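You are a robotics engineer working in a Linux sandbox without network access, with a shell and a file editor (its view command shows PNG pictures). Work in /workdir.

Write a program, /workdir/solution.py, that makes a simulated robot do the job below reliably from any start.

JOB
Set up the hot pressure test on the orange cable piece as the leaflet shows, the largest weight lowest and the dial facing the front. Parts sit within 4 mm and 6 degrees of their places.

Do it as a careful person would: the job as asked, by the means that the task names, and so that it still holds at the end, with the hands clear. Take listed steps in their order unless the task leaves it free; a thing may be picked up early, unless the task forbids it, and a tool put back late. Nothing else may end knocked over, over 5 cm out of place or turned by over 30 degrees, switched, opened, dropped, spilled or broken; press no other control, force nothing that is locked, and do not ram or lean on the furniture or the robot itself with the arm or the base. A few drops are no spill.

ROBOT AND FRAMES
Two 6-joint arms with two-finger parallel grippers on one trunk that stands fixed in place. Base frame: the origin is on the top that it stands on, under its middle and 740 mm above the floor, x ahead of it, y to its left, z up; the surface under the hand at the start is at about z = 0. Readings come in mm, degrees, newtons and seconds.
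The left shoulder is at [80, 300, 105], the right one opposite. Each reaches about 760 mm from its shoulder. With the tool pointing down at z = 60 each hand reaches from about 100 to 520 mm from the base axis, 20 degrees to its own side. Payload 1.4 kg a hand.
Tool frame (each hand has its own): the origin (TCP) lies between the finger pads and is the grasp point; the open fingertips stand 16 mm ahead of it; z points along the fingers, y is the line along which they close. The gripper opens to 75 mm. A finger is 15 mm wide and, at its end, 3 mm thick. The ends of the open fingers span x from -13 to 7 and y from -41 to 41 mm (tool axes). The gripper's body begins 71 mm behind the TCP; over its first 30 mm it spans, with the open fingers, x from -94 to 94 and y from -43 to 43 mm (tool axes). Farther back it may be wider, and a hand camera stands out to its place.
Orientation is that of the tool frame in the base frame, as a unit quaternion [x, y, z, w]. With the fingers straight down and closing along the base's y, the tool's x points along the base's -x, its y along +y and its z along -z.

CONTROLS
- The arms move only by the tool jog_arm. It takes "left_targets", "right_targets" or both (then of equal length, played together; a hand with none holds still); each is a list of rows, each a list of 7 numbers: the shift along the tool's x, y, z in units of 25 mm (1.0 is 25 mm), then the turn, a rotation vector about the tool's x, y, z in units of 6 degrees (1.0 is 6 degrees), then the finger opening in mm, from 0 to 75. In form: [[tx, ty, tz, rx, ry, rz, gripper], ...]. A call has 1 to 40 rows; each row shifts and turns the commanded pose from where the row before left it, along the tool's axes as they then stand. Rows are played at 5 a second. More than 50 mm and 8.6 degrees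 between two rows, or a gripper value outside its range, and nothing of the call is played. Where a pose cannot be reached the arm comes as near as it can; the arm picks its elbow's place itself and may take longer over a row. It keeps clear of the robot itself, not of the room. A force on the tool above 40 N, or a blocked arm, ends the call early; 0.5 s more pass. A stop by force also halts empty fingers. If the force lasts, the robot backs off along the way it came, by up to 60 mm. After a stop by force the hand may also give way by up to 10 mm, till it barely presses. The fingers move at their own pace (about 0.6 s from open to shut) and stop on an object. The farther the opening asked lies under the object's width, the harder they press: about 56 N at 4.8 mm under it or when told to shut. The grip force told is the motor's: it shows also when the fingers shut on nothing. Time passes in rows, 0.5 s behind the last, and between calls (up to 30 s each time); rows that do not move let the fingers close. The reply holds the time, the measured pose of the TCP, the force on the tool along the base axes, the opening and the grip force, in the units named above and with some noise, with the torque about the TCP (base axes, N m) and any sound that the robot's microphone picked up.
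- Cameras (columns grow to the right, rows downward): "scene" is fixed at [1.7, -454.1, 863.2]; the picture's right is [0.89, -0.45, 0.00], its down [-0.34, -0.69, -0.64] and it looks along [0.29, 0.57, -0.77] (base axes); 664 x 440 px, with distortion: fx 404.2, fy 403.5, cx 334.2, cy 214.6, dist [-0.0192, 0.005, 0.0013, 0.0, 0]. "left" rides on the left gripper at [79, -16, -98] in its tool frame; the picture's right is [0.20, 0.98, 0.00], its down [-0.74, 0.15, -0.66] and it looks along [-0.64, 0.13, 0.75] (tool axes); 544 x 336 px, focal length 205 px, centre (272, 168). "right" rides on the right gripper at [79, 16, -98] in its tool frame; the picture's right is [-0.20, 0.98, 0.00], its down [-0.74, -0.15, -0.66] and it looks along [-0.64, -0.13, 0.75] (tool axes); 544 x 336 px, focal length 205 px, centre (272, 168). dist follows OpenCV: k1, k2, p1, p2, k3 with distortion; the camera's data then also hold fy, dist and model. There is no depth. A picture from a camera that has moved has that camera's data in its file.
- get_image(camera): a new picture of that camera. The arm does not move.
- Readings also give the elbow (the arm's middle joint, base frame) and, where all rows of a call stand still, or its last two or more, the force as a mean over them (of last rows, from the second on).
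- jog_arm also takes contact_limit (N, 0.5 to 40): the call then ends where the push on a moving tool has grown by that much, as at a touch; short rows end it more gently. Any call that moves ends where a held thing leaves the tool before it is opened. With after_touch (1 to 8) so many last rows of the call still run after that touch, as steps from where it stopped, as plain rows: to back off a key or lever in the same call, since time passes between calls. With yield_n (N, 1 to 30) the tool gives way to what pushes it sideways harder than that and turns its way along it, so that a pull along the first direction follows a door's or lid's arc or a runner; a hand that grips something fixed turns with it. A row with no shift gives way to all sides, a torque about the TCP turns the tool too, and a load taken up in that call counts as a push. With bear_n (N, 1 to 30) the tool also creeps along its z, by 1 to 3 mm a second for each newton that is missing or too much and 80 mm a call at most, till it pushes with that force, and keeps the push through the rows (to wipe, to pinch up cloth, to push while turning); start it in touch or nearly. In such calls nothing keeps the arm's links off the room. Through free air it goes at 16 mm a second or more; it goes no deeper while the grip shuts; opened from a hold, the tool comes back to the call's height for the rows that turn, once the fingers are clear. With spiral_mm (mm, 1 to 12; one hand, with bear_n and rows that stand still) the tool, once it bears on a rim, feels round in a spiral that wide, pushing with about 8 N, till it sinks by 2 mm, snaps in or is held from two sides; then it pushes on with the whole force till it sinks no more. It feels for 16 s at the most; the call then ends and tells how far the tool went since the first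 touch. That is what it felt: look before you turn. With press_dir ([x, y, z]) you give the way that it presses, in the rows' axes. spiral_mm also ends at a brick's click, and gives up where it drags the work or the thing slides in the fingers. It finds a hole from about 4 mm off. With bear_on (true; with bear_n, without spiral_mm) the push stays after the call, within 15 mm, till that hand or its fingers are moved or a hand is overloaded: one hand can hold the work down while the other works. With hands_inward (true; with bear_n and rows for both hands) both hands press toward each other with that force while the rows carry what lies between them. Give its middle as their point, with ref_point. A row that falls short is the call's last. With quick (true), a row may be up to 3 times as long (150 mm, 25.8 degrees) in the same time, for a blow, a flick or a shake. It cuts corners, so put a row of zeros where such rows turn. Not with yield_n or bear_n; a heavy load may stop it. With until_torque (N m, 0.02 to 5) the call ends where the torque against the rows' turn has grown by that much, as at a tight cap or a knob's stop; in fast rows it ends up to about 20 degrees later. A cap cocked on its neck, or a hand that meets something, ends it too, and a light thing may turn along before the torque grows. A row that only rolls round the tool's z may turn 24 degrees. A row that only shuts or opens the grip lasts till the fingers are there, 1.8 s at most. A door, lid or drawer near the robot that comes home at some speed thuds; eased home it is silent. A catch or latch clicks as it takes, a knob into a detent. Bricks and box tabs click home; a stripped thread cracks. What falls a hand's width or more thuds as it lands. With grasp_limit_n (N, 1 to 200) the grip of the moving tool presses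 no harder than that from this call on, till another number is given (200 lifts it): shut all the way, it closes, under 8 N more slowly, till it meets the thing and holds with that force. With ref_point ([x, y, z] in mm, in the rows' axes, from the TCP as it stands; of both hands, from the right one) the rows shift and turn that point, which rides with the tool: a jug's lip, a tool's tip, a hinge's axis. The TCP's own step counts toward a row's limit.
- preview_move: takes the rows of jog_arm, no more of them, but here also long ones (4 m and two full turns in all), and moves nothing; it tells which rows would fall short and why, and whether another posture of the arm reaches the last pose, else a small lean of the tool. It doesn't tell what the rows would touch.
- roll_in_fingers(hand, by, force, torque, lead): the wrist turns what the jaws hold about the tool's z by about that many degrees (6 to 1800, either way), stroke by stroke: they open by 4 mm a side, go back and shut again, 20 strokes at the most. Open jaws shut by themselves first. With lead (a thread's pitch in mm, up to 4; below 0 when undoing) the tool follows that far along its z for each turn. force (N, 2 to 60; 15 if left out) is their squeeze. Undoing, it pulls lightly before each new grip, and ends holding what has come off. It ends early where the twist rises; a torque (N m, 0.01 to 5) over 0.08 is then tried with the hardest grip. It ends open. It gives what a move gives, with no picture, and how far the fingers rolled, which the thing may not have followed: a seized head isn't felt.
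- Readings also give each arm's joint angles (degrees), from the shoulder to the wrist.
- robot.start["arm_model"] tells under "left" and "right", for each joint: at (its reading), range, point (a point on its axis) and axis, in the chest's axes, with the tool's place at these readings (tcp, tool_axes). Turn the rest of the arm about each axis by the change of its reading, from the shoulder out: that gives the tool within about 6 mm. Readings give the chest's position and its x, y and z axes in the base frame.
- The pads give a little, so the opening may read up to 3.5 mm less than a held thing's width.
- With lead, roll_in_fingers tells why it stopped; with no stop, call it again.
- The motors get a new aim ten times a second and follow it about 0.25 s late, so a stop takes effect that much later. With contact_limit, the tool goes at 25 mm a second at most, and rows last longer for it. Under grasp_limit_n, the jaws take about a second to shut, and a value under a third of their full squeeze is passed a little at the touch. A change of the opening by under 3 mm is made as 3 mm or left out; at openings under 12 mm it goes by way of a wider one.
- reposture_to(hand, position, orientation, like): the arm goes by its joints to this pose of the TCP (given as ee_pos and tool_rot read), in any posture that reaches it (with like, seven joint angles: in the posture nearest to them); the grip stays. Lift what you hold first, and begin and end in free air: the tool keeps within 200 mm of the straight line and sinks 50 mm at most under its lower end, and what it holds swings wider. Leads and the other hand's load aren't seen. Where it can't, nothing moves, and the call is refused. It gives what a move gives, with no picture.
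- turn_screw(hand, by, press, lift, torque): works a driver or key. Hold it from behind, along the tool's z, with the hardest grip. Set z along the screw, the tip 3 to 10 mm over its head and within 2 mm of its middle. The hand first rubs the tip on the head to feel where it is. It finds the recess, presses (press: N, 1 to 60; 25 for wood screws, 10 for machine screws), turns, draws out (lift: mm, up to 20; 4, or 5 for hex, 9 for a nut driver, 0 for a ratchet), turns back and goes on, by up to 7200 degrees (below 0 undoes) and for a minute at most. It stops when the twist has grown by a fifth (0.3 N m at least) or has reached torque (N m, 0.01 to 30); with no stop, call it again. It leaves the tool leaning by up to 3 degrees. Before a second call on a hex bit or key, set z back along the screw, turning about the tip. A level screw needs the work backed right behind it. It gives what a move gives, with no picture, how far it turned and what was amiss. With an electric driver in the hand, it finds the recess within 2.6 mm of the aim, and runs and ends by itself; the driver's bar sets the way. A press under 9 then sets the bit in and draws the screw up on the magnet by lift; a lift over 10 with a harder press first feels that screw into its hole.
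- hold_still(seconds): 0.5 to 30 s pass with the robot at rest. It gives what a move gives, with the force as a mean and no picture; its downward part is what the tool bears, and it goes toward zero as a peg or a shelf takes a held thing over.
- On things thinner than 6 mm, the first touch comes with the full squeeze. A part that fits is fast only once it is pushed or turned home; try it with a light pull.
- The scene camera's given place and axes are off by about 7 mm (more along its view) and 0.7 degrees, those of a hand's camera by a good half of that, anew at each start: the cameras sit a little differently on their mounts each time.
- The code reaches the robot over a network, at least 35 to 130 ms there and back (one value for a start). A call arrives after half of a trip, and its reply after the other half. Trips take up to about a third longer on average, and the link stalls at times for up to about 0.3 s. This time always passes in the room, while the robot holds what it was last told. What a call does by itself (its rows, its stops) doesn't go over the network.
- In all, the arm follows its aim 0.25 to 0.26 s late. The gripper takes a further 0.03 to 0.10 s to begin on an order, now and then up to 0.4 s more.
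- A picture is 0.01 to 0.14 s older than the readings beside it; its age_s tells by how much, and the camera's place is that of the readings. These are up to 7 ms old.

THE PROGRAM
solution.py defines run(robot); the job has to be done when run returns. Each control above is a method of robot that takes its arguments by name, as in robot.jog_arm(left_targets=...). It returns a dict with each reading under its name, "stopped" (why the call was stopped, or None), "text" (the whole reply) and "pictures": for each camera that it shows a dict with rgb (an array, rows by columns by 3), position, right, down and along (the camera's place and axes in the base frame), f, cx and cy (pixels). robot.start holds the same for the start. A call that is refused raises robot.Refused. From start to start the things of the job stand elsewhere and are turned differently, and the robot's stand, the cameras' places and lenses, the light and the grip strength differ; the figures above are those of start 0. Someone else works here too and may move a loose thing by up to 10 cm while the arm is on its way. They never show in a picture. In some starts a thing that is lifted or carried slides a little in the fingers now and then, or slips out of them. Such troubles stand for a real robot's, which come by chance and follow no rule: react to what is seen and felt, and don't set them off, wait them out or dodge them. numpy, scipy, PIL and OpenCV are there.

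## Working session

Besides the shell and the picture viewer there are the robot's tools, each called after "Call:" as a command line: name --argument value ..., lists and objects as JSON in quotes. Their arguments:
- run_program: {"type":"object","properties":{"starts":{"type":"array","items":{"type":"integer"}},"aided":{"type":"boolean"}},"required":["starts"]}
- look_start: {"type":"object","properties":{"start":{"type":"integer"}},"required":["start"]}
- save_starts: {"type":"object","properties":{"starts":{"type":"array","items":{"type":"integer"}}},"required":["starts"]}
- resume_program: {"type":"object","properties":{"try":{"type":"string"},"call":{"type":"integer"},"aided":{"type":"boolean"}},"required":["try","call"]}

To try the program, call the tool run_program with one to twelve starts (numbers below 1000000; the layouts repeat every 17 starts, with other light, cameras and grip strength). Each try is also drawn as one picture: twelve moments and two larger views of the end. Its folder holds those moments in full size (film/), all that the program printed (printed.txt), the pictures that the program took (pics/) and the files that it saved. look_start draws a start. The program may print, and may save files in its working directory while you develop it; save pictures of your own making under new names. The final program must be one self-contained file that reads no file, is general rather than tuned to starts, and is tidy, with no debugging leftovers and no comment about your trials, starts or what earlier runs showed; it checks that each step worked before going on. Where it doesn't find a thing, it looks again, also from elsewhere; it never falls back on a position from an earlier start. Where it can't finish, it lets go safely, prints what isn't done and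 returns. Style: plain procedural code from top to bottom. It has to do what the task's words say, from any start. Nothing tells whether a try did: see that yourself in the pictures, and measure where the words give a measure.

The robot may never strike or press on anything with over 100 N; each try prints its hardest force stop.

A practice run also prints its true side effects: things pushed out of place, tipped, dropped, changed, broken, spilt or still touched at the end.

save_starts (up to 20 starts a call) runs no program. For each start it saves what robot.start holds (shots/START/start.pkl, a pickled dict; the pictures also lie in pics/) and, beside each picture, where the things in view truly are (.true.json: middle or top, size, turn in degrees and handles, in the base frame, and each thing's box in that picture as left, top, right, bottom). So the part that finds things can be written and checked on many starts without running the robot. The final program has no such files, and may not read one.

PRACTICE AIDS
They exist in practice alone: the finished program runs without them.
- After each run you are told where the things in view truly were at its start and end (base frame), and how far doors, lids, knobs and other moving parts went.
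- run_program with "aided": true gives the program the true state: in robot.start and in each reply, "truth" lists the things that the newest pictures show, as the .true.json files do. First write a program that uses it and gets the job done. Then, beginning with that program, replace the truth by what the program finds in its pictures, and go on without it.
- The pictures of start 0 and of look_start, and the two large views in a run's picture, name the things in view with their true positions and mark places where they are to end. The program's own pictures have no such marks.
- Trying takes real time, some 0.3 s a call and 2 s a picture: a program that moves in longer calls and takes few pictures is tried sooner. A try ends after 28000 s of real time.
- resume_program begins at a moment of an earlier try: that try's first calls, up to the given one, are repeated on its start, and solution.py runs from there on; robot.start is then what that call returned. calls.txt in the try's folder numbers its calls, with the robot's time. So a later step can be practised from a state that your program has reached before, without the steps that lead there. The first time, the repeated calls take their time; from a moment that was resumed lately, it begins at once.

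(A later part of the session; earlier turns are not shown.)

```bash
cd /workdir && sed -n 1,400p src/b_see.py
```

```text
# ---------------------------------------------------------------- pictures

def ramp(values, zero, one):
    return np.clip((values - zero) / (one - zero), 0, 1)


def project(hand, points):
    focal, cx, cy = ARMS[hand]['lens']
    return points[..., :2] / np.maximum(points[..., 2:], 1) * focal + [cx, cy]


def rays_through(hand, pixels):
    focal, cx, cy = ARMS[hand]['lens']
    return np.concatenate([(pixels - [cx, cy]) / focal, np.ones(pixels.shape[:-1] + (1,))], -1)


def on_level(hand, pixels, height):
    """Where the rays through these pixels meet a level plane, and how far they go to it."""
    camera = camera_of(hand)
    rays = unit(rays_through(hand, pixels)) @ camera[:3, :3].T
    way = (height - camera[2, 3]) / np.minimum(rays[..., 2], -1e-3)
    return camera[:3, 3] + way[..., None] * rays, np.abs(way)


def develop(hand, rgb):
    """A picture with maps of how well each pixel suits each colour, white-balanced on the green top."""
    soft = cv2.GaussianBlur(rgb.astype(np.float32), (0, 0), 0.6) + 1
    pixels = np.dstack(np.meshgrid(np.arange(0, rgb.shape[1], 4), np.arange(0, rgb.shape[0], 4)))
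    sample = soft[::4, ::4]
    green = (sample[..., 1] > np.maximum(1.04 * sample[..., 2], sample[..., 0])) & (sample[..., 1] > 55)
    green &= (on_level(hand, pixels, 0)[1] < 600) & (sample[..., 2] > 0.6 * sample[..., 1])
    if green.sum() > 200:
        ARMS[hand]['top colour'] = np.median(sample[green], 0)
    balanced = soft * np.float32([115, 145, 120] / ARMS[hand].get('top colour', np.array([115, 145, 120])))
    hue, saturation, value = cv2.split(cv2.cvtColor(balanced, cv2.COLOR_RGB2HSV))
    hue = (hue + 30) % 360 - 30
    vivid = ramp(saturation, 0.22, 0.36) * ramp(saturation * value, 7, 16)

    def band(a, b, c, d):
        return vivid * np.minimum(ramp(hue, a, b), ramp(hue, d, c))

    maps = np.zeros((ROBOT + 1,) + hue.shape, np.float32)
    tint = np.log(balanced / np.float32([115, 145, 120]))
    off = np.hypot(tint[..., 0] - tint[..., 1], tint[..., 2] - tint[..., 1])
    maps[TABLE] = ramp(off, 0.2, 0.09) * ramp(value, 70, 100)
    maps[BLUE] = band(175, 195, 235, 250)
    maps[RED] = band(-25, -15, 7, 12)
    maps[ORANGE] = band(4, 9, 21, 26)
    maps[WOOD] = np.maximum(band(19, 24, 37, 43), band(19, 24, 50, 65) * ramp(value, 130, 100))
    maps[BRASS] = band(30, 36, 66, 85)
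    maps[STEEL] = np.clip(1 - maps[TABLE] - np.maximum(maps[BLUE], band(-25, -15, 66, 85)), 0, 1)
    maps[PALE] = maps[STEEL] * ramp(value, 75, 110)
    maps[DARK] = ramp(value, 90, 55)
    return dict(hand=hand, soft=soft * np.float32(145 / np.median(soft[..., 1].max(1))), maps=maps)


def in_picture(picture, pixels, border=3):
    height, width = picture['soft'].shape[:2]
    return ((pixels > border) & (pixels < [width - 1 - border, height - 1 - border])).all(-1)


def suits(picture, colour, pixels):
    _, height, width = picture['maps'].shape
    at = np.rint(pixels).astype(int)
    return picture['maps'][colour, at[..., 1].clip(0, height - 1), at[..., 0].clip(0, width - 1)]


def scenery(hand, names):
    """What the camera has before it: shape, pose in the camera, and the margin that it hides."""
    back = inverse(camera_of(hand))
    other = 'left' if hand == 'right' else 'right'
    scene = [(hand_shape(ARMS[h]['gap']), back @ pose_of(h), margin) for h, margin in ((hand, 1.5), (other, 10))]
    return scene + [(FRAMEWORK + arm_shape(other), back, 8)] + [
        (SHAPES[name], back @ pose_of(name), -0.3) for name in names]


def cast(scene, rays):
    """How far along each ray the first solid lies, and its colour."""
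    nearest, colours = np.full(len(rays), np.inf), np.full(len(rays), TABLE)
    slopes = rays[:, :2] / rays[:, 2:]
    for shape, pose, grow in scene:
        eye, local = inverse(pose)[:3, 3], rays @ pose[:3, :3]
        for solid in shape:
            ends = carry(pose, solid['corners'])
            span = ends[:, :2] / np.maximum(ends[:, 2:], 1)
            if (ends[:, 2].max() < 0 or (span.min(0) > slopes.max(0) + 0.05).any()
                    or (span.max(0) < slopes.min(0) - 0.05).any()):
                continue
            t = entry(solid, eye, local, grow)
            colours[t < nearest] = solid['colour']
            nearest = np.minimum(nearest, t)
    return nearest, colours


def silhouette(picture, shape, pose):
    """Mask of the pixels that a shape takes up at this pose in the camera, with a small margin."""
    mask = np.zeros(picture['soft'].shape[:2], np.uint8)
    for ends in (carry(pose, solid['corners']) for solid in shape):
        if ends[:, 2].min() > 5:
            cv2.fillConvexPoly(mask, cv2.convexHull(np.rint(project(picture['hand'], ends)).astype(np.int32)), 1)
    return widened(mask, 2)


def widened(mask, pixels):
    return cv2.dilate(np.uint8(mask), np.ones((2 * pixels + 1, 2 * pixels + 1))) > 0


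def covered(picture, names):
    """Mask of the pixels that the robot and these things take up."""
    hand = picture['hand']
    height, width = picture['soft'].shape[:2]
    if 'robot' not in picture:
        pixels = np.dstack(np.meshgrid(np.arange(1.5, width, 4), np.arange(1.5, height, 4)))
        hit = np.isfinite(cast(scenery(hand, []), rays_through(hand, pixels.reshape(-1, 2)))[0])
        picture['robot'] = widened(cv2.resize(np.uint8(hit.reshape(pixels.shape[:2])), (width, height)), 2)
    return np.any([picture['robot']] + [silhouette(picture, shape, pose) for shape, pose, _ in scenery(hand, names)[3:]], 0)


def backdrop(picture, taken):
    """Mask of the stretches without green that are too wide to be a part, such as the leaflet and the wall."""
    hand, (height, width) = picture['hand'], taken.shape
    scale = on_level(hand, np.dstack(np.meshgrid(np.arange(width), np.arange(height))), 0)[1] / ARMS[hand]['lens'][0]
    green = cv2.morphologyEx(np.uint8(picture['maps'][TABLE] > 0.5), cv2.MORPH_OPEN, np.ones((3, 3))) > 0
    core = (distance_transform_edt(~green) * scale > 48) & ~taken
    return distance_transform_edt(~core) * scale < 52


def contour(picture, shape, pose, scene):
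    """The visible outline: points, normals in the picture, the colours due on both sides, the solids,
    and the pixels that each point stands for."""
    hand = picture['hand']
    spacing = max(np.linalg.norm(carry(pose, corners(shape)).mean(0)), 100) / ARMS[hand]['lens'][0] * 2.5
    points, directions, solids = outline(shape, inverse(pose)[:3, 3], spacing)
    seen = carry(pose, points)
    pixels = project(hand, seen)
    along = project(hand, seen + 0.1 * directions @ pose[:3, :3].T) - pixels
    normals = unit(along)[:, ::-1] * [1, -1]
    keep = np.flatnonzero((seen[:, 2] > 25) & in_picture(picture, pixels) & (np.hypot(*along.T) * seen[:, 2] > 4))
    sides = np.zeros((2, 0), int)
    if len(keep):
        rays = np.vstack([rays_through(hand, pixels[keep] + side * normals[keep]) * seen[keep, 2:]
                          for side in (0, -1.5, 1.5)])
        nearest, colours = (a.reshape(3, -1) for a in cast(scene + [(shape, pose, -0.3)], rays))
        clear = (nearest[0] > 1) & ((nearest[1:] > 1) | (colours[1:] != ROBOT)).all(0)
        keep, sides = keep[clear], colours[1:, clear]
    return points[keep], normals[keep], sides, solids[keep], np.hypot(*along[keep].T) * spacing / 0.1


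def find_edges(picture, pixels, normals, sides, reach):
    """Look along each normal for the edge: its offset in pixels and how convincing it is."""
    pitch = max(0.5, reach / 10)
    offsets = np.arange(-round(reach / pitch) - 5, round(reach / pitch) + 6) * pitch
    line = pixels[:, None] + offsets[:, None] * normals[:, None]
    profile = 0
    for aside in (-0.8, 0, 0.8):
        at = np.float32(line + aside * normals[:, None, ::-1] * [1, -1])
        profile = profile + cv2.remap(picture['soft'], at[..., 0], at[..., 1], cv2.INTER_CUBIC,
                                      borderMode=cv2.BORDER_REPLICATE) / 3
    change = profile[:, 2:] - profile[:, :-2]
    grey = change.mean(2, keepdims=True)
    strength = np.sqrt(np.sum((change - 0.65 * grey) ** 2, 2))
    before, here, after = strength[:, 3:-5], strength[:, 4:-4], strength[:, 5:-3]
    lean = suits(picture, sides[0][:, None], line) - suits(picture, sides[1][:, None], line)
    count = here.shape[1]
    split = sum(lean[:, 5 - k:5 - k + count] - lean[:, 5 + k:5 + k + count] for k in (2, 3, 4)) / 3
    plain = (sides[0] == sides[1])[:, None]
    benefit = np.where((sides == STEEL).any(0), 0.55, 0.25)[:, None]
    merit = here / (here + 4) * np.where(plain, 0.5 * (reach < 5), np.clip(benefit + split, 0.05, 1))
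    merit = merit * (here >= before) * (here >= after) * in_picture(picture, line[:, 5:-5], 1)
    best = np.arange(len(pixels)), (merit * np.exp(-(offsets[5:-5] / reach) ** 2)).argmax(1)
    fine = (before - after)[best] / np.minimum((before - 2 * here + after)[best], -1e-6)
    return offsets[5:-5][best[1]] + pitch / 2 * fine.clip(-1, 1), merit[best]


def pixel_slopes(hand, seen, normals, origin):
    """How far points move along their normals for each entry of a step about origin."""
    push = np.c_[normals, -np.sum(normals * seen[:, :2], 1) / seen[:, 2]] * ARMS[hand]['lens'][0] / seen[:, 2:]
    return np.c_[push, np.radians(np.cross(seen - origin, push))]


def fit(picture, shape, start, prior, scene, widest=20):
    """Fit a shape's pose in the camera to the picture's edges, from start with covariance prior."""
    hand, pose, reach = picture['hand'], start, None
    firmness = np.linalg.inv(prior + 1e-6 * np.eye(6))
    for attempt in range(12):
        if attempt % 3 == 0:
            points, normals, sides, solids, lengths = contour(picture, shape, pose, scene)
        if len(points) < 12:
            return dict(count=0, score=0, evidence=0, pose=pose)
        seen = carry(pose, points)
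        slopes = pixel_slopes(hand, seen, normals, pose[:3, 3])
        if reach is None:
            reach = np.clip(3 * np.sqrt(np.sum(slopes @ prior * slopes, 1).max()), 3, widest)
        offsets, merit = find_edges(picture, project(hand, seen), normals, sides, max(reach, 2))
        noise, step, gone = max(reach / 4, 0.4), np.zeros(6), step_between(start, pose)
        for _ in range(3):
            weights = merit ** 2 / (noise ** 2 + (offsets - slopes @ step) ** 2) / 2
            information, pull = slopes.T * weights @ slopes, slopes.T * weights @ offsets
            step = np.linalg.solve(information + firmness, pull - firmness @ gone)
        pose = moved(pose, step)
        if reach < 1.3:
            break
        reach *= 0.85 if np.abs(slopes @ step).max() > reach / 2 else 0.6
    telling = (sides[0] != sides[1]) & (sides != MIRROR).all(0)
    match = ramp(merit * ramp(np.abs(offsets - slopes @ step), 1.5, 0.6), 0.15, 0.45)[telling]
    shares = np.bincount(solids[telling])[solids[telling]] ** -0.5
    return dict(pose=pose, information=information, pull=pull + information @ gone, count=len(match),
                score=match @ shares / (shares.sum() + 0.1), evidence=(match - 0.45) @ lengths[telling] / 2.2,
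                misfit=gone @ firmness @ gone)


def calibrate_seat(picture):
    """Learn where the camera sits from the outlines of the open fingers."""
    hand = picture['hand']
    strokes = [([6.4, 2.6, 17], [6.5, 7.4, -10.7], 6), ([6.5, 7.4, -10.7], [6.6, 22.5, -47.5], 14),
               ([-46, 0, -46], [-7.5, 0, 14], 14), ([6, -0.1, 16], [6.4, 2.6, 17], 1)]
    points, directions = [], []
    for side in (-1, 1):
        for a, b, count in strokes:
            a, b = ((np.array(p) + [0, ARMS[hand]['gap'] / 2, 0]) * [1, side, 1] for p in (a, b))
            points.append(a + np.outer((np.arange(count) + 1) / (count + 1), b - a))
            directions.append(np.tile(side * unit(b - a), (count, 1)))
    points, directions = np.vstack(points), np.vstack(directions)
    start, by_state = linearised(lambda state: inverse(camera_seat(hand, state)))
    prior, pose, grey = by_state @ COVARIANCE @ by_state.T, start, picture['soft'].mean(2)
    firmness = np.linalg.inv(prior)
    for reach in (16, 12, 8, 5, 3, 2, 2):
        seen = carry(pose, points)
        pixels = project(hand, seen)
        normals = unit(project(hand, seen + 0.1 * directions @ pose[:3, :3].T) - pixels)[:, ::-1] * [-1, 1]
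        slopes = pixel_slopes(hand, seen, normals, pose[:3, 3])
        reach = min(reach, 2 + 3 * np.sqrt(np.sum(slopes @ prior * slopes, 1).max()))
        along = np.arange(-reach - 1, reach + 1.1, 0.5)
        at = np.float32(pixels[:, None] + along[:, None] * normals[:, None])
        profile = cv2.remap(grey, at[..., 0], at[..., 1], cv2.INTER_CUBIC)
        rise = profile[:, 2:] - profile[:, :-2]
        before, here, after = rise[:, :-2], rise[:, 1:-1], rise[:, 2:]
        merit = np.maximum(here, 0) * (here >= before) * (here >= after) / (profile[:, :-4] + 20)
        best = np.arange(len(points)), merit.argmax(1)
        fine = (before - after)[best] / np.minimum((before - 2 * here + after)[best], -1e-6)
        offsets, step, gone = along[2:-2][best[1]] + fine.clip(-1, 1) / 4, np.zeros(6), step_between(start, pose)
        for _ in range(4):
            weights = ramp(merit[best], 0.05, 0.3) / ((reach / 5) ** 2 + (offsets - slopes @ step) ** 2) / 2
            information, pull = slopes.T * weights @ slopes, slopes.T * weights @ offsets
            step = np.linalg.solve(information + firmness, pull - firmness @ gone)
        pose = moved(pose, step)
    if np.mean(np.abs(offsets - slopes @ step) < 0.6) > 0.6:
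        absorb(by_state, information, pull + information @ gone, np.diag([.15, .15, .4, .1, .1, .1]) ** 2)


# ---------------------------------------------------------------- finding things

# How each thing may lie on the top, the colour to look for, and a point of it that has this colour.
UPRIGHT = np.eye(4)
LIES = {
    'base': [UPRIGHT], 'holder': [UPRIGHT], 'rest': [UPRIGHT],
    'bridge': [UPRIGHT, shift(z=12) @ turn('x', 90)],
    'cable': [shift(z=31), shift(z=11)],
    'yoke': [UPRIGHT, turn('x', 23), shift(z=11.4) @ turn('x', 90)],
    'gauge': [shift(z=10) @ turn('x', -90), shift(z=10) @ turn('x', 90)],
}
LIES.update({name: [UPRIGHT] for name in WEIGHTS})
LIES.update({name: [shift(z=6) @ turn('x', 90)] for name in RODS})
MARKS = {BLUE: ['base'], WOOD: ['holder', 'rest'], RED: ['bridge'], ORANGE: ['cable'],
         BRASS: ['yoke', *WEIGHTS], STEEL: ['gauge', *RODS]}
HOLES = dict(zip(RODS, (-60, -10)))
LABEL = np.array([[x, y, 12] for x in (-72, -62, -52, -42, -32) for y in (-43, -31)], float)
GRID = np.dstack(np.meshgrid(np.arange(-500, 1000, 10), np.arange(-1100, 1100, 10), [0], indexing='ij'))
FOOT_DISTANCE = np.hypot(GRID[..., 0] - 60, np.abs(GRID[..., 1]) - 300)
HOME = (FOOT_DISTANCE < 170) | ((np.abs(GRID[..., 0] - 170) < 320) & (np.abs(GRID[..., 1]) < 380))
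WITHIN_REACH = ramp(FOOT_DISTANCE, 680, 560) * ramp(FOOT_DISTANCE, 50, 80)
ROOM = {}


def cells_of(points):
    cells = np.clip(np.rint((points - GRID[0, 0])[..., :2] / 10), 0, np.array(HOME.shape) - 1).astype(int)
    return cells[..., 0], cells[..., 1]


def lying_spread(name):
    if name == 'yoke':
        return [40, 40, 4, 10, 10, 30]
    if name == 'cable':
        return [40, 40, 3, 1.5, 1.5, 30]
    if name in FIXTURES:
        return [40, 40, 0.3, 0.2, 0.2, 30]
    return [40, 40, 0.6, 0.8, 0.8, 30]


def lies_of(name):
    """Each way that a thing may lie, with its spread and its handicap.

    What was dropped may also lie on other things or stand on its rim."""
    lies = [(lie, lying_spread(name), 0.04 * (k > 0)) for k, lie in enumerate(LIES[name])]
    if not ROOM['dropped'] or name in FIXTURES:
        return lies[:1 if name in ('bridge', 'cable') else None]
    odd = [shift(z=up) @ LIES[name][-1 if name in ('yoke', 'cable') else 0] for up in ((20, 48) if name in RODS else (12,))]
    if name == 'gauge':
        odd.append(shift(z=19.6) @ turn('y', 71))
    if name in WEIGHTS:
        odd.append(shift(z=SHAPES[name][0]['radius']) @ turn('x', 90))
    if name in RODS:
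        lies += [(shift(z=up) @ turn('x', 90 + slope), [40, 40, 2, 2, 2, 30], 0.02) for up, slope in ((21, 6.5), (6, -6))]
    return lies + [(lie, [40, 40, 6, 9, 9, 30], 0.08) for lie in odd]


def filling(shape):
    """Points spread through each sizeable solid of a shape, with their colours."""
    random = np.random.default_rng(0)
    points, colours = [], []
    for solid in shape:
        ends = solid['corners']
        inside = random.uniform(ends.min(0), ends.max(0), (200, 3))
        inside = inside[distance(solid, inside) < -0.8][:int(np.ptp(ends, axis=0).max() / 4) + 5]
        points += list(inside)
        colours += [solid['colour']] * len(inside)
    return np.array(points), np.array(colours)


FILLING = {name: filling(shape) for name, shape in SHAPES.items()}


def trust_floor(name, pose):
    """The least error of one picture's fit: larger along the view and for rough things."""
    sight, far = unit(pose[:3, 3]), np.linalg.norm(pose[:3, 3])
    floor = np.diag([(0.1 + far / 1500) ** 2] * 3 + [(0.2 + far / 1000) ** 2] * 3)
    floor[:3, :3] += np.outer(sight, sight) * (far * far / 2500 / np.ptp(corners(SHAPES[name]), axis=0).max() * 3) ** 2
    return floor * (4 if name in ('holder', 'rest', 'cable') else 1)


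def expected_view(hand, name):
    return linearised(lambda state: inverse(camera_of(hand, state)) @ pose_of(name, state))


def missing():
    return [name for name in NAMES if name not in THINGS or THINGS[name]['lost']]


def present():
    gone = missing()
    return [name for name in NAMES if name not in gone and THINGS[name]['on'] not in gone]


def borne_by(bearer):
    return [name for name in THINGS if THINGS[name]['on'] == bearer]


def stray_spread(name):
    """How far a thing may have slid or been nudged on its bearer, unseen."""
    on = THINGS[name]['on']
    if on in ARMS:
        return np.array([5, 0.5, 5, 2, 10, 2])
    return np.array([1, 1, 3, 2, 2, 2]) if on else np.minimum(lying_spread(name), [7, 7, 2, 6, 6, 8])


def displace(name, change):
    """Take a thing to lie otherwise than was thought, by this change in its own axes."""
    THINGS[name]['pose'] = moved(THINGS[name]['pose'], MEAN[SLOT[name]]) @ change
    MEAN[SLOT[name]] = 0
    loosen(name, stray_spread(name))


def forget(name):
    """Have a thing searched for afresh. Only its spot is kept, out of sight under the top."""
    put(name, None, shift(z=-1000) @ pose_of(name), np.zeros(6))
    THINGS[name]['lost'] = True


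def rod_strays(picture, name):
    """A rod's flanks fit wherever it lies along them, so slides, and most of all unlikely ones, have a handicap."""
    hand, on = picture['hand'], THINGS[name]['on']
    if on in FIXTURES:
        return [(shift(z=z), 2 * z) for z in (0, 6, 12)]
    if on in ARMS:
        return [(shift(z=z), 12 if z > 0 else 4) for z in (0, -36, -18, 18, 36)]
    options = [(shift(z=z), 3 * (z != 0)) for z in (0, -36, -18, 18, 36)]
    options += [(change @ shift(z=153) @ turn('x', 180), 8) for change, _ in options]
    view = inverse(camera_of(hand)) @ pose_of(name)
    ends = carry(view @ np.array([change for change, _ in options]), [[0, 0, -4], [0, 0, 157]])
    shown = in_picture(picture, project(hand, ends)).all(1)
    shown &= (cast(scenery(hand, []), ends.reshape(-1, 3))[0] > 1).reshape(-1, 2).all(1)
    return [option for k, option in enumerate(options) if k == 0 or shown[k]]


def strays(picture, name, result):
    """Other ways in which a thing may lie, as changes in its own axes, each with a handicap."""
    on, pose, changes = THINGS[name]['on'], pose_of(name), []
    if result['count'] <= 25 or (name in WEIGHTS and on in ARMS):
        return []
    if name in RODS:
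        return rod_strays(picture, name) if result['score'] < 0.75 or on not in FIXTURES else []
    if result['score'] > 0.75:
        pass
    elif name == 'gauge' and on == 'base':
        changes += [*turn('z', np.arange(-75, 91, 15))]
    elif on:
        rises = [0, 9, -9, -18] if on == picture['hand'] else [0] if on in ARMS else [0, 6, 12]
        changes += [*frame(np.outer(rises, pose[2, :3]))]
```

```bash
cd /workdir && sed -n 400,730p src/b_see.py
```

```text
        changes += [*frame(np.outer(rises, pose[2, :3]))]
    elif name == 'gauge':
        changes += [*shift(z=21) @ turn('y', np.arange(0, 360, 24)) @ shift(z=-21)]
    else:
        changes += [*shift(np.array([0] if name in WEIGHTS else [0, -36, -18, 18, 36]))]
    if name == 'yoke' and on is None and pose[2, 2] < 0.5:
        changes += [shift(z=37) @ turn('x', 180)]
    if on == picture['hand'] and result['score'] < 0.6:
        in_hand, angles = inverse(pose_of(on)) @ pose, np.array([-24, -16, -8, 8, 16, 24])
        changes += [*inverse(in_hand) @ turn('y', 2 * angles) @ in_hand, *turn('z', angles)]
    return [(change, 0) for change in changes]


def check_slide(picture, name):
    """A slide hardly shows on a held rod's flanks, so find its spigot between the fingers."""
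    hand, shade = picture['hand'], np.log(picture['soft'].mean(2) + 8)
    slides, pose = np.arange(-12, 58), inverse(camera_of(hand)) @ pose_of(name)
    x, y, height = inverse(pose)[:3, 3]
    poses = pose @ turn('z', np.degrees(np.arctan2(y, x))) @ shift(0, np.linspace(-1.5, 1.5, 5)[:, None], 1 - slides)

    def contrast(start, end, across):
        sides = [np.float32(project(hand, carry(poses, np.linspace(start, end, 6) + side * np.array(across))))
                 for side in (-1, 1)]
        one, two = (cv2.remap(shade, *at.reshape(-1, 6, 2).transpose(2, 0, 1), cv2.INTER_LINEAR) for at in sides)
        return np.tanh(np.abs((one - two).mean(1)).reshape(5, -1) / 0.4 + 0.07)

    tip = contrast([0, -2, 153], [0, 2, 153], [0, 0, 1])
    flanks = [contrast([0, y, 140], [0, y, 150], [0, 0.8, 0]) for y in (-4, 4)]
    collar = np.maximum(*[contrast([4, -4, z], [4, 4, z], [0, 0, 0.8]) for z in (135.7, 137.2)])
    shoulder = np.maximum(*[contrast([0, y - 0.5, 137], [0, y + 0.5, 137], [0, 0, 1.2]) for y in (-5, 5)])
    scores = np.prod([tip, *flanks, collar, shoulder], 0).max(0) ** 0.2
    picture['slide'] = slides[scores.argmax()], scores.max(), scores[np.abs(slides) < 4].max()  # dev
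    down = slides[scores.argmax()]
    needed = 0.45 if height > 155 and down > 20 else 0.68
    if pose_of(name)[2, 2] > 0.7 and scores.max() > max(needed, 1.25 * scores[np.abs(slides) < 4].max()):
        trace('      slid', *map(float, picture['slide']))  # dev
        displace(name, shift(z=-down))


def track(picture, name, strict=False):
    """Fit a known thing where it is expected and learn from it. True, False, or None if it can't be told.

    Unless strict, a fair fit will do, and the thing may also have strayed a little."""
    hand = picture['hand']
    start, slopes = expected_view(hand, name)
    far = np.linalg.norm(start[:3, 3])
    # Seen from low down, the base's edge can't be told from its shadow.
    if far > 620 or (name == 'base' and camera_of(hand)[2, 3] < 0.4 * far):
        return None
    scene = scenery(hand, [other for other in present() if other != name])
    prior = slopes @ COVARIANCE @ slopes.T + trust_floor(name, start)
    vague = np.trace(prior[:3, :3]) > (far / 25) ** 2
    good = 0.76 if strict else 0.65 if vague else 0.46 if name in ('gauge', *RODS) else 0.56
    result = fit(picture, SHAPES[name], start, prior, scene)
    own = slopes[:, SLOT[name]]
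    wide = prior + own * stray_spread(name) ** 2 @ own.T
    better = max(good + 0.08, result['score'] + (0.03 if name in RODS else 0.12))
    bar = max(1.1 * result['evidence'], 3) + (4 if name in RODS or result['score'] < good else 9)
    change = None
    for option, handicap in [] if strict else strays(picture, name, result):
        second = fit(picture, SHAPES[name], start @ option, wide, scene)
        if second['score'] > better and second['misfit'] < 20 and second['evidence'] - handicap > bar:
            first = result['evidence'] if change is None else first  # dev
            result, change, bar = second, option, second['evidence'] - handicap
    if change is not None:
        trace('      strayed', name, change[:3, 3], result['evidence'], first, result['score'])  # dev
        displace(name, change)
        start, slopes = expected_view(hand, name)
    picture['fits'][name] = result
    if result['count'] < (45 if vague else 15):
        return None
    if result['score'] < good or result['misfit'] > 40:
        return False if result['count'] > 25 and result['score'] < good - 0.15 else None
    absorb(slopes, result['information'], result['pull'], trust_floor(name, start))
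    return True


def track_all(picture):
    """Track the things that fit clearly, and then the others. If all are off, it is the arm that is off."""
    hand, seen = picture['hand'], picture['seen']
    landmarks = [name for name in present() if name not in RODS and THINGS[name]['on'] not in ARMS]
    for doubt in (1, 0):
        for name in landmarks:
            seen[name] = track(picture, name, True)
        scores = [result['score'] for result in picture['fits'].values() if result['count'] > 25]
        if not doubt or any(seen.values()) or len(scores) < 2 or np.mean(scores) > 0.45:
            break
        trace('      arm doubted', hand, np.round(scores, 2))  # dev
        loosen(hand, np.r_[0.3 * ARM_SPREAD[:18], [4, 4, 4, 2, 2, 2], [0] * 6])
    for name in [name for name in NAMES if name in THINGS] * 2:
        seen[name] = seen.get(name) or track(picture, name)


def guesses(picture, name, colour, pixels, taken):
    """The likeliest poses on the top of a thing that shows as this patch of colour."""
    hand, random = picture['hand'], np.random.default_rng(0)
    back = inverse(camera_of(hand))
    points, colours = FILLING[name]
    marked = points if colour == STEEL else points[colours == colour]
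    found = []
    for lie, *terms in lies_of(name):
        poses = turn('z', random.uniform(0, 360, 1500)) @ lie
        anchors = carry(poses, random.choice(marked, 1500)[:, None])[:, 0]
        poses = frame(on_level(hand, random.choice(pixels, 1500), anchors[:, 2])[0] - anchors) @ poses
        for spread in (1, 0.4, 0):
            at = project(hand, carry(back @ poses, points))
            known = in_picture(picture, at, 0)
            index = np.rint(np.where(known[..., None], at, 0)).astype(int)
            known &= ~taken[index[..., 1], index[..., 0]]
            agree = np.maximum(suits(picture, np.where(colours == MIRROR, STEEL, colours), at), suits(picture, colour, at))
            scores = np.where(known, agree, 0.6).mean(1)
            poses = poses[np.argsort(-scores)[:40]]
            if spread:
                poses = moved(np.repeat(poses, 12, 0), random.normal(size=(480, 6)) * [5, 5, 0, 0, 0, 8] * spread)
        middles = carry(poses, points).mean(1)
        apart = np.abs(step_between(poses[0], poses)[:, 5]) + np.linalg.norm(middles - middles[0], axis=1) > 25
        if scores.max() > 0.55:
            found += [(pose, *terms) for pose in [poses[0], *poses[apart][:int(name not in WEIGHTS)]]]
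    return found


def try_poses(picture, name, poses):
    """Fits of a thing from these first poses, with their merit. What is partly hidden counts for less."""
    hand = picture['hand']
    scene, axes = scenery(hand, present()), np.kron(np.eye(2), camera_of(hand)[:3, :3].T)
    unmistakable = name in ('bridge', 'base', 'holder') or (name == 'rest' and 'holder' in present())
    results = []
    for pose, spread, handicap in poses:
        start, slopes = linearised(lambda state: inverse(camera_of(hand, state)) @ pose)
        prior = slopes @ COVARIANCE @ slopes.T + axes @ np.diag(np.square(spread)) @ axes.T
        load = [(SHAPES[n], start @ inverse(pose_of(name)) @ pose_of(n), 1) for n in borne_by(name)]
        result = fit(picture, SHAPES[name], start, prior, scene + load, 9)
        seen = carry(result['pose'], FILLING[name][0])
        shown = np.mean(in_picture(picture, project(hand, seen)) & (cast(scene, seen)[0] > 1))
        shortfall = max(0, (0.6 if unmistakable else 0.88) - shown)
        merit = result['score'] - 3 / (result['count'] + 5) - 2 * shortfall - handicap
        results.append(dict(result, name=name, first=pose, spread=spread, merit=merit))
    return results


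def convincing(picture, result):
    """Whether a fit may be taken for the thing. The holder is told from the yoke's rest by its rods."""
    name = result['name']
    needed = 0.78 if name in ('rest', *RODS) else 0.73 if name in WEIGHTS else 0.62
    if result['merit'] < needed - ROOM['leniency'] or result['misfit'] > 20:
        return False
    if name == 'holder' and name not in THINGS:
        return bool(rods_in(picture, result['pose'], RODS))
    if name in MARKS[STEEL] + MARKS[BRASS]:
        alike = picture['maps'][[PALE] if name in MARKS[STEEL] else [BRASS, WOOD]].max(0) * ~covered(picture, present())
        mask = silhouette(picture, SHAPES[name], result['pose'])
        ring = widened(mask, 4) & ~mask
        if alike[ring].sum() >= 0.3 * ring.sum():
            return False
    if ROOM['dropped'] and name not in FIXTURES:
        cells = cells_of(carry(camera_of(picture['hand']) @ result['pose'], FILLING[name][0]))
        return np.median(ROOM['space'][cells]) > -10
    return True


def adopt(picture, result):
    """Enter a newly found thing, at the place of its fit."""
    name, first, hand = result['name'], result['first'], picture['hand']
    if name in THINGS and name in ('base', 'holder') and (pose_of(name)[:3, 0] @ first[:3, 0]) < 0:
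        first, result['pose'] = first @ turn('z', 180), result['pose'] @ turn('z', 180)
    if name == 'holder' and 'rest' in THINGS and np.linalg.norm((pose_of('rest') - first)[:3, 3]) < 70:
        forget('rest')
    put(name, None, first, result['spread'])
    ROOM['leads'][np.linalg.norm(GRID - first[:3, 3], axis=2) < 150] = 0
    start, slopes = expected_view(hand, name)
    absorb(slopes, result['information'], result['information'] @ step_between(start, result['pose']),
           trust_floor(name, start))
    picture['fits'][name] = result
    picture['seen'][name] = True


def search(picture):
    """Look for the things that are not accounted for among the unexplained patches of colour."""
    hand, green = picture['hand'], picture['maps'][TABLE] > 0.5
    for colour, marked in MARKS.items():
        names = [name for name in marked if name in missing() and (name not in RODS or ROOM['dropped'])]
        if not names:
            continue
        bare = {'rest'} if colour == WOOD and 'holder' not in THINGS else set()
        if ROOM['dropped'] and colour in (STEEL, RED, ORANGE):
            bare = {'holder', 'rest'}
        known, taken = covered(picture, present()), covered(picture, set(present()) - bare)
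        ground = green | (known & ~taken)
        if colour == STEEL:
            taken |= backdrop(picture, known) & ~known
        patches = cv2.morphologyEx(np.uint8((picture['maps'][colour] > 0.5) & ~taken), cv2.MORPH_OPEN, np.ones((3, 3)))
        _, labels, stats, centres = cv2.connectedComponentsWithStats(patches)
        for k in np.argsort(-stats[1:, 4])[:14] + 1:
            patch = (labels == k) & ~taken
            spot, way = on_level(hand, centres[k], 10)
            area = patch.sum() * (way / ARMS[hand]['lens'][0]) ** 2
            ring = widened(patch, 6) & ~patch & ~taken
            if (way > 560 or patch.sum() < 25 or not 120 < area < (60000 if colour in (BLUE, WOOD) else 12000)
                    or np.hypot(spot[0] - 60, abs(spot[1]) - 300) > 720 or ground[ring].sum() < 0.15 * ring.sum()):
                continue
            pixels = np.argwhere(patch)[:, ::-1].astype(float)
            hiding = taken & (picture['maps'][BLUE] < 0.5) if ROOM['dropped'] else taken
            results = [result for name in names if name in missing()
                       for result in try_poses(picture, name, guesses(picture, name, colour, pixels, hiding))]
            results.sort(key=lambda result: -result['merit'] - (result['name'] == 'holder'))
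            picture['tried'] += results[:1]  # dev
            best = next((result for result in results if convincing(picture, result)), None)
            if best:
                adopt(picture, best)
                taken |= covered(picture, [best['name']])
            elif any(result['score'] > 0.6 for result in results):
                ROOM['leads'][np.linalg.norm(GRID - spot, axis=2) < 70] = 1


def rods_in(picture, holder, names):
    """The seats of these rods in the holder at this pose in the camera, if they show in its holes."""
    scene = scenery(picture['hand'], set(present()) - {'holder', 'rest'}) + [(SHAPES['holder'], holder, -0.3)]
    options = []
    for way in (1, -1):
        seats = {name: shift(way * HOLES[name], 0, 6) for name in names}
        results = [fit(picture, ROD, holder @ seat, np.diag([5.] * 3 + [2.] * 3), scene, 6) for seat in seats.values()]
        options.append((min(result['score'] * (result['count'] > 25) for result in results), seats))
    (worse, _), (better, seats) = sorted(options, key=lambda option: option[0])
    return seats if better > 0.5 and better > worse + 0.15 else {}


def search_holder(picture):
    """Look for missing rods in the holder's holes, unless they would stand in line with a known one."""
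    names = [name for name in RODS if name in missing()]
    if names and picture['seen'].get('holder'):
        holder, taken = expected_view(picture['hand'], 'holder')[0], covered(picture, set(RODS) - set(names))
        for name, seat in rods_in(picture, holder, names).items():
            mask = silhouette(picture, ROD, holder @ seat)
            if len(names) == 2 or taken[mask].sum() < 0.4 * mask.sum():
                put(name, 'holder', seat, [1, 1, 0.5, 1.2, 1.2, 1])
                picture['seen'][name] = track(picture, name)


def read_label(picture):
    """Add up the evidence on which side of the base its yellow label is."""
    hand = picture['hand']
    scene = scenery(hand, present())
    for way in (1, -1):
        seen = carry(inverse(camera_of(hand)) @ pose_of('base'), LABEL * [way, way, 1])
        pixels = project(hand, seen)
        clear = in_picture(picture, pixels) & (cast(scene, seen)[0] > 1)
        ROOM['front'] += way * np.sum(clear * (suits(picture, BRASS, pixels) - suits(picture, BLUE, pixels)))


def read_dial(picture):
    """The dial has ten numerals and the back is plain: turn the gauge round if it was taken the wrong way."""
    hand = picture['hand']
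    pose = inverse(camera_of(hand)) @ pose_of('gauge') @ shift(z=21)
    eye, angles = inverse(pose)[:3, 3], np.radians(np.arange(0, 360, 6))
    rings = np.arange(14, 19)[:, None, None] * np.c_[np.cos(angles), 0 * angles, np.sin(angles)]
    seen = carry(pose, rings.reshape(-1, 3) + [0, 10 * np.sign(eye[1]), 0])
    pixels = project(hand, seen)
    clear = in_picture(picture, pixels) & (cast(scenery(hand, set(present()) - {'gauge'}), seen)[0] > 1)
    clear = clear.reshape(5, -1).all(0)
    shade = np.log(cv2.remap(picture['soft'][..., 1], *np.float32(pixels).T.reshape(2, 5, -1), cv2.INTER_LINEAR) + 1)
    ripple = np.clip(shade - (np.roll(shade, 3, 1) + np.roll(shade, -3, 1)) / 2, -0.2, 0.2)
    numerals = np.abs(ripple * clear @ np.exp(10j * angles)).max() / max(clear.sum(), 1)
    across = 34 * ARMS[hand]['lens'][0] * abs(eye[1]) / (eye @ eye)
    if clear.mean() > 0.6 and ((numerals > 0.04 and across > 8) if eye[1] > 0 else (numerals < 0.02 and across > 15)):
        trace('      gauge flipped', numerals, across)  # dev
        displace('gauge', turn('z', 180))
        track(picture, 'gauge')


def map_room(picture):
    """Where the top has not shown green, a wall or the leaflet may stand: note how far each spot is from that."""
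    hand = picture['hand']
    seen = carry(inverse(camera_of(hand)), GRID)
    pixels = project(hand, seen)
    far = np.linalg.norm(seen, axis=2)
    valid = (seen[..., 2] > 30) & (far < 8 * camera_of(hand)[2, 3]) & (far < 900) & in_picture(picture, pixels)
    index = np.rint(pixels[valid]).astype(int)
    plainly = ramp(far, 600, 450) * np.where(in_picture(picture, pixels, 30), 1, 0.4)
    ROOM['unseen'] *= 1 - 0.35 * valid * plainly
    valid[valid] = ~covered(picture, list(THINGS))[index[:, 1], index[:, 0]]
    ROOM['unseen'] *= 1 - 0.7 * valid * plainly
    ROOM['looks'] += valid
    ROOM['green'] += valid & (suits(picture, TABLE, pixels) > 0.9)
    free = (ROOM['green'] > 0.25 * ROOM['looks']) | (HOME & (ROOM['looks'] == 0)) | (FOOT_DISTANCE < 120)
    for name in THINGS:
        if THINGS[name]['on'] is None:
            local = carry(inverse(pose_of(name)), GRID + [0, 0, 8])
            free |= np.min([distance(solid, local) for solid in SHAPES[name]], 0) < 25
    blocked = cv2.morphologyEx(np.uint8(~free), cv2.MORPH_CLOSE, np.ones((3, 3)))
    blocked = cv2.morphologyEx(blocked, cv2.MORPH_OPEN, np.ones((9, 9)))
    ROOM['space'] = 10 * (distance_transform_edt(1 - blocked) - distance_transform_edt(blocked))


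def count_misses(seen):
    """Note which things are lost. What was missed several times has to be seen several times to count as found."""
    for name, thing in THINGS.items():
        if seen[name]:
            thing['misses'] = min(thing['misses'] // 2, 2) if thing['lost'] else 0
            thing['lost'] = thing['misses'] > 0
        elif seen[name] is False:
            thing['misses'] += 1
            if thing['on'] not in ('base', *ARMS):
                thing['lost'] = not any(seen[other] for other in borne_by(name))
            elif thing['on'] == 'base' and name in (*RODS, 'bridge') and thing['misses'] > 5:
                thing['lost'] = ROOM['dropped'] = True


def interpret(hand, rgb):
    """Learn all that a picture of this hand tells. Gives, for each thing in view, whether it was where expected."""
    picture = dict(develop(hand, rgb), seen={}, fits={})
    picture['tried'] = []  # dev
    arm = ARMS[hand]
    if arm['gap'] > 70 and arm.get('calibrations', 0) < 5:
        arm['calibrations'] = arm.get('calibrations', 0) + 1
        calibrate_seat(picture)
    loosen(hand, np.r_[0.01 * ARM_SPREAD[:18], 0.3 * ARM_SPREAD[WANDER], [0] * 6])
    for name in set(RODS) & set(borne_by(hand)):
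        check_slide(picture, name)
    track_all(picture)
    seen = picture['seen']
    count_misses(seen)
    search(picture)
    search_holder(picture)
    for name in seen:
        THINGS[name]['sightings'] += bool(seen[name])
    if seen.get('base'):
        read_label(picture)
    if seen.get('gauge'):
        read_dial(picture)
    map_room(picture)
    return picture
```

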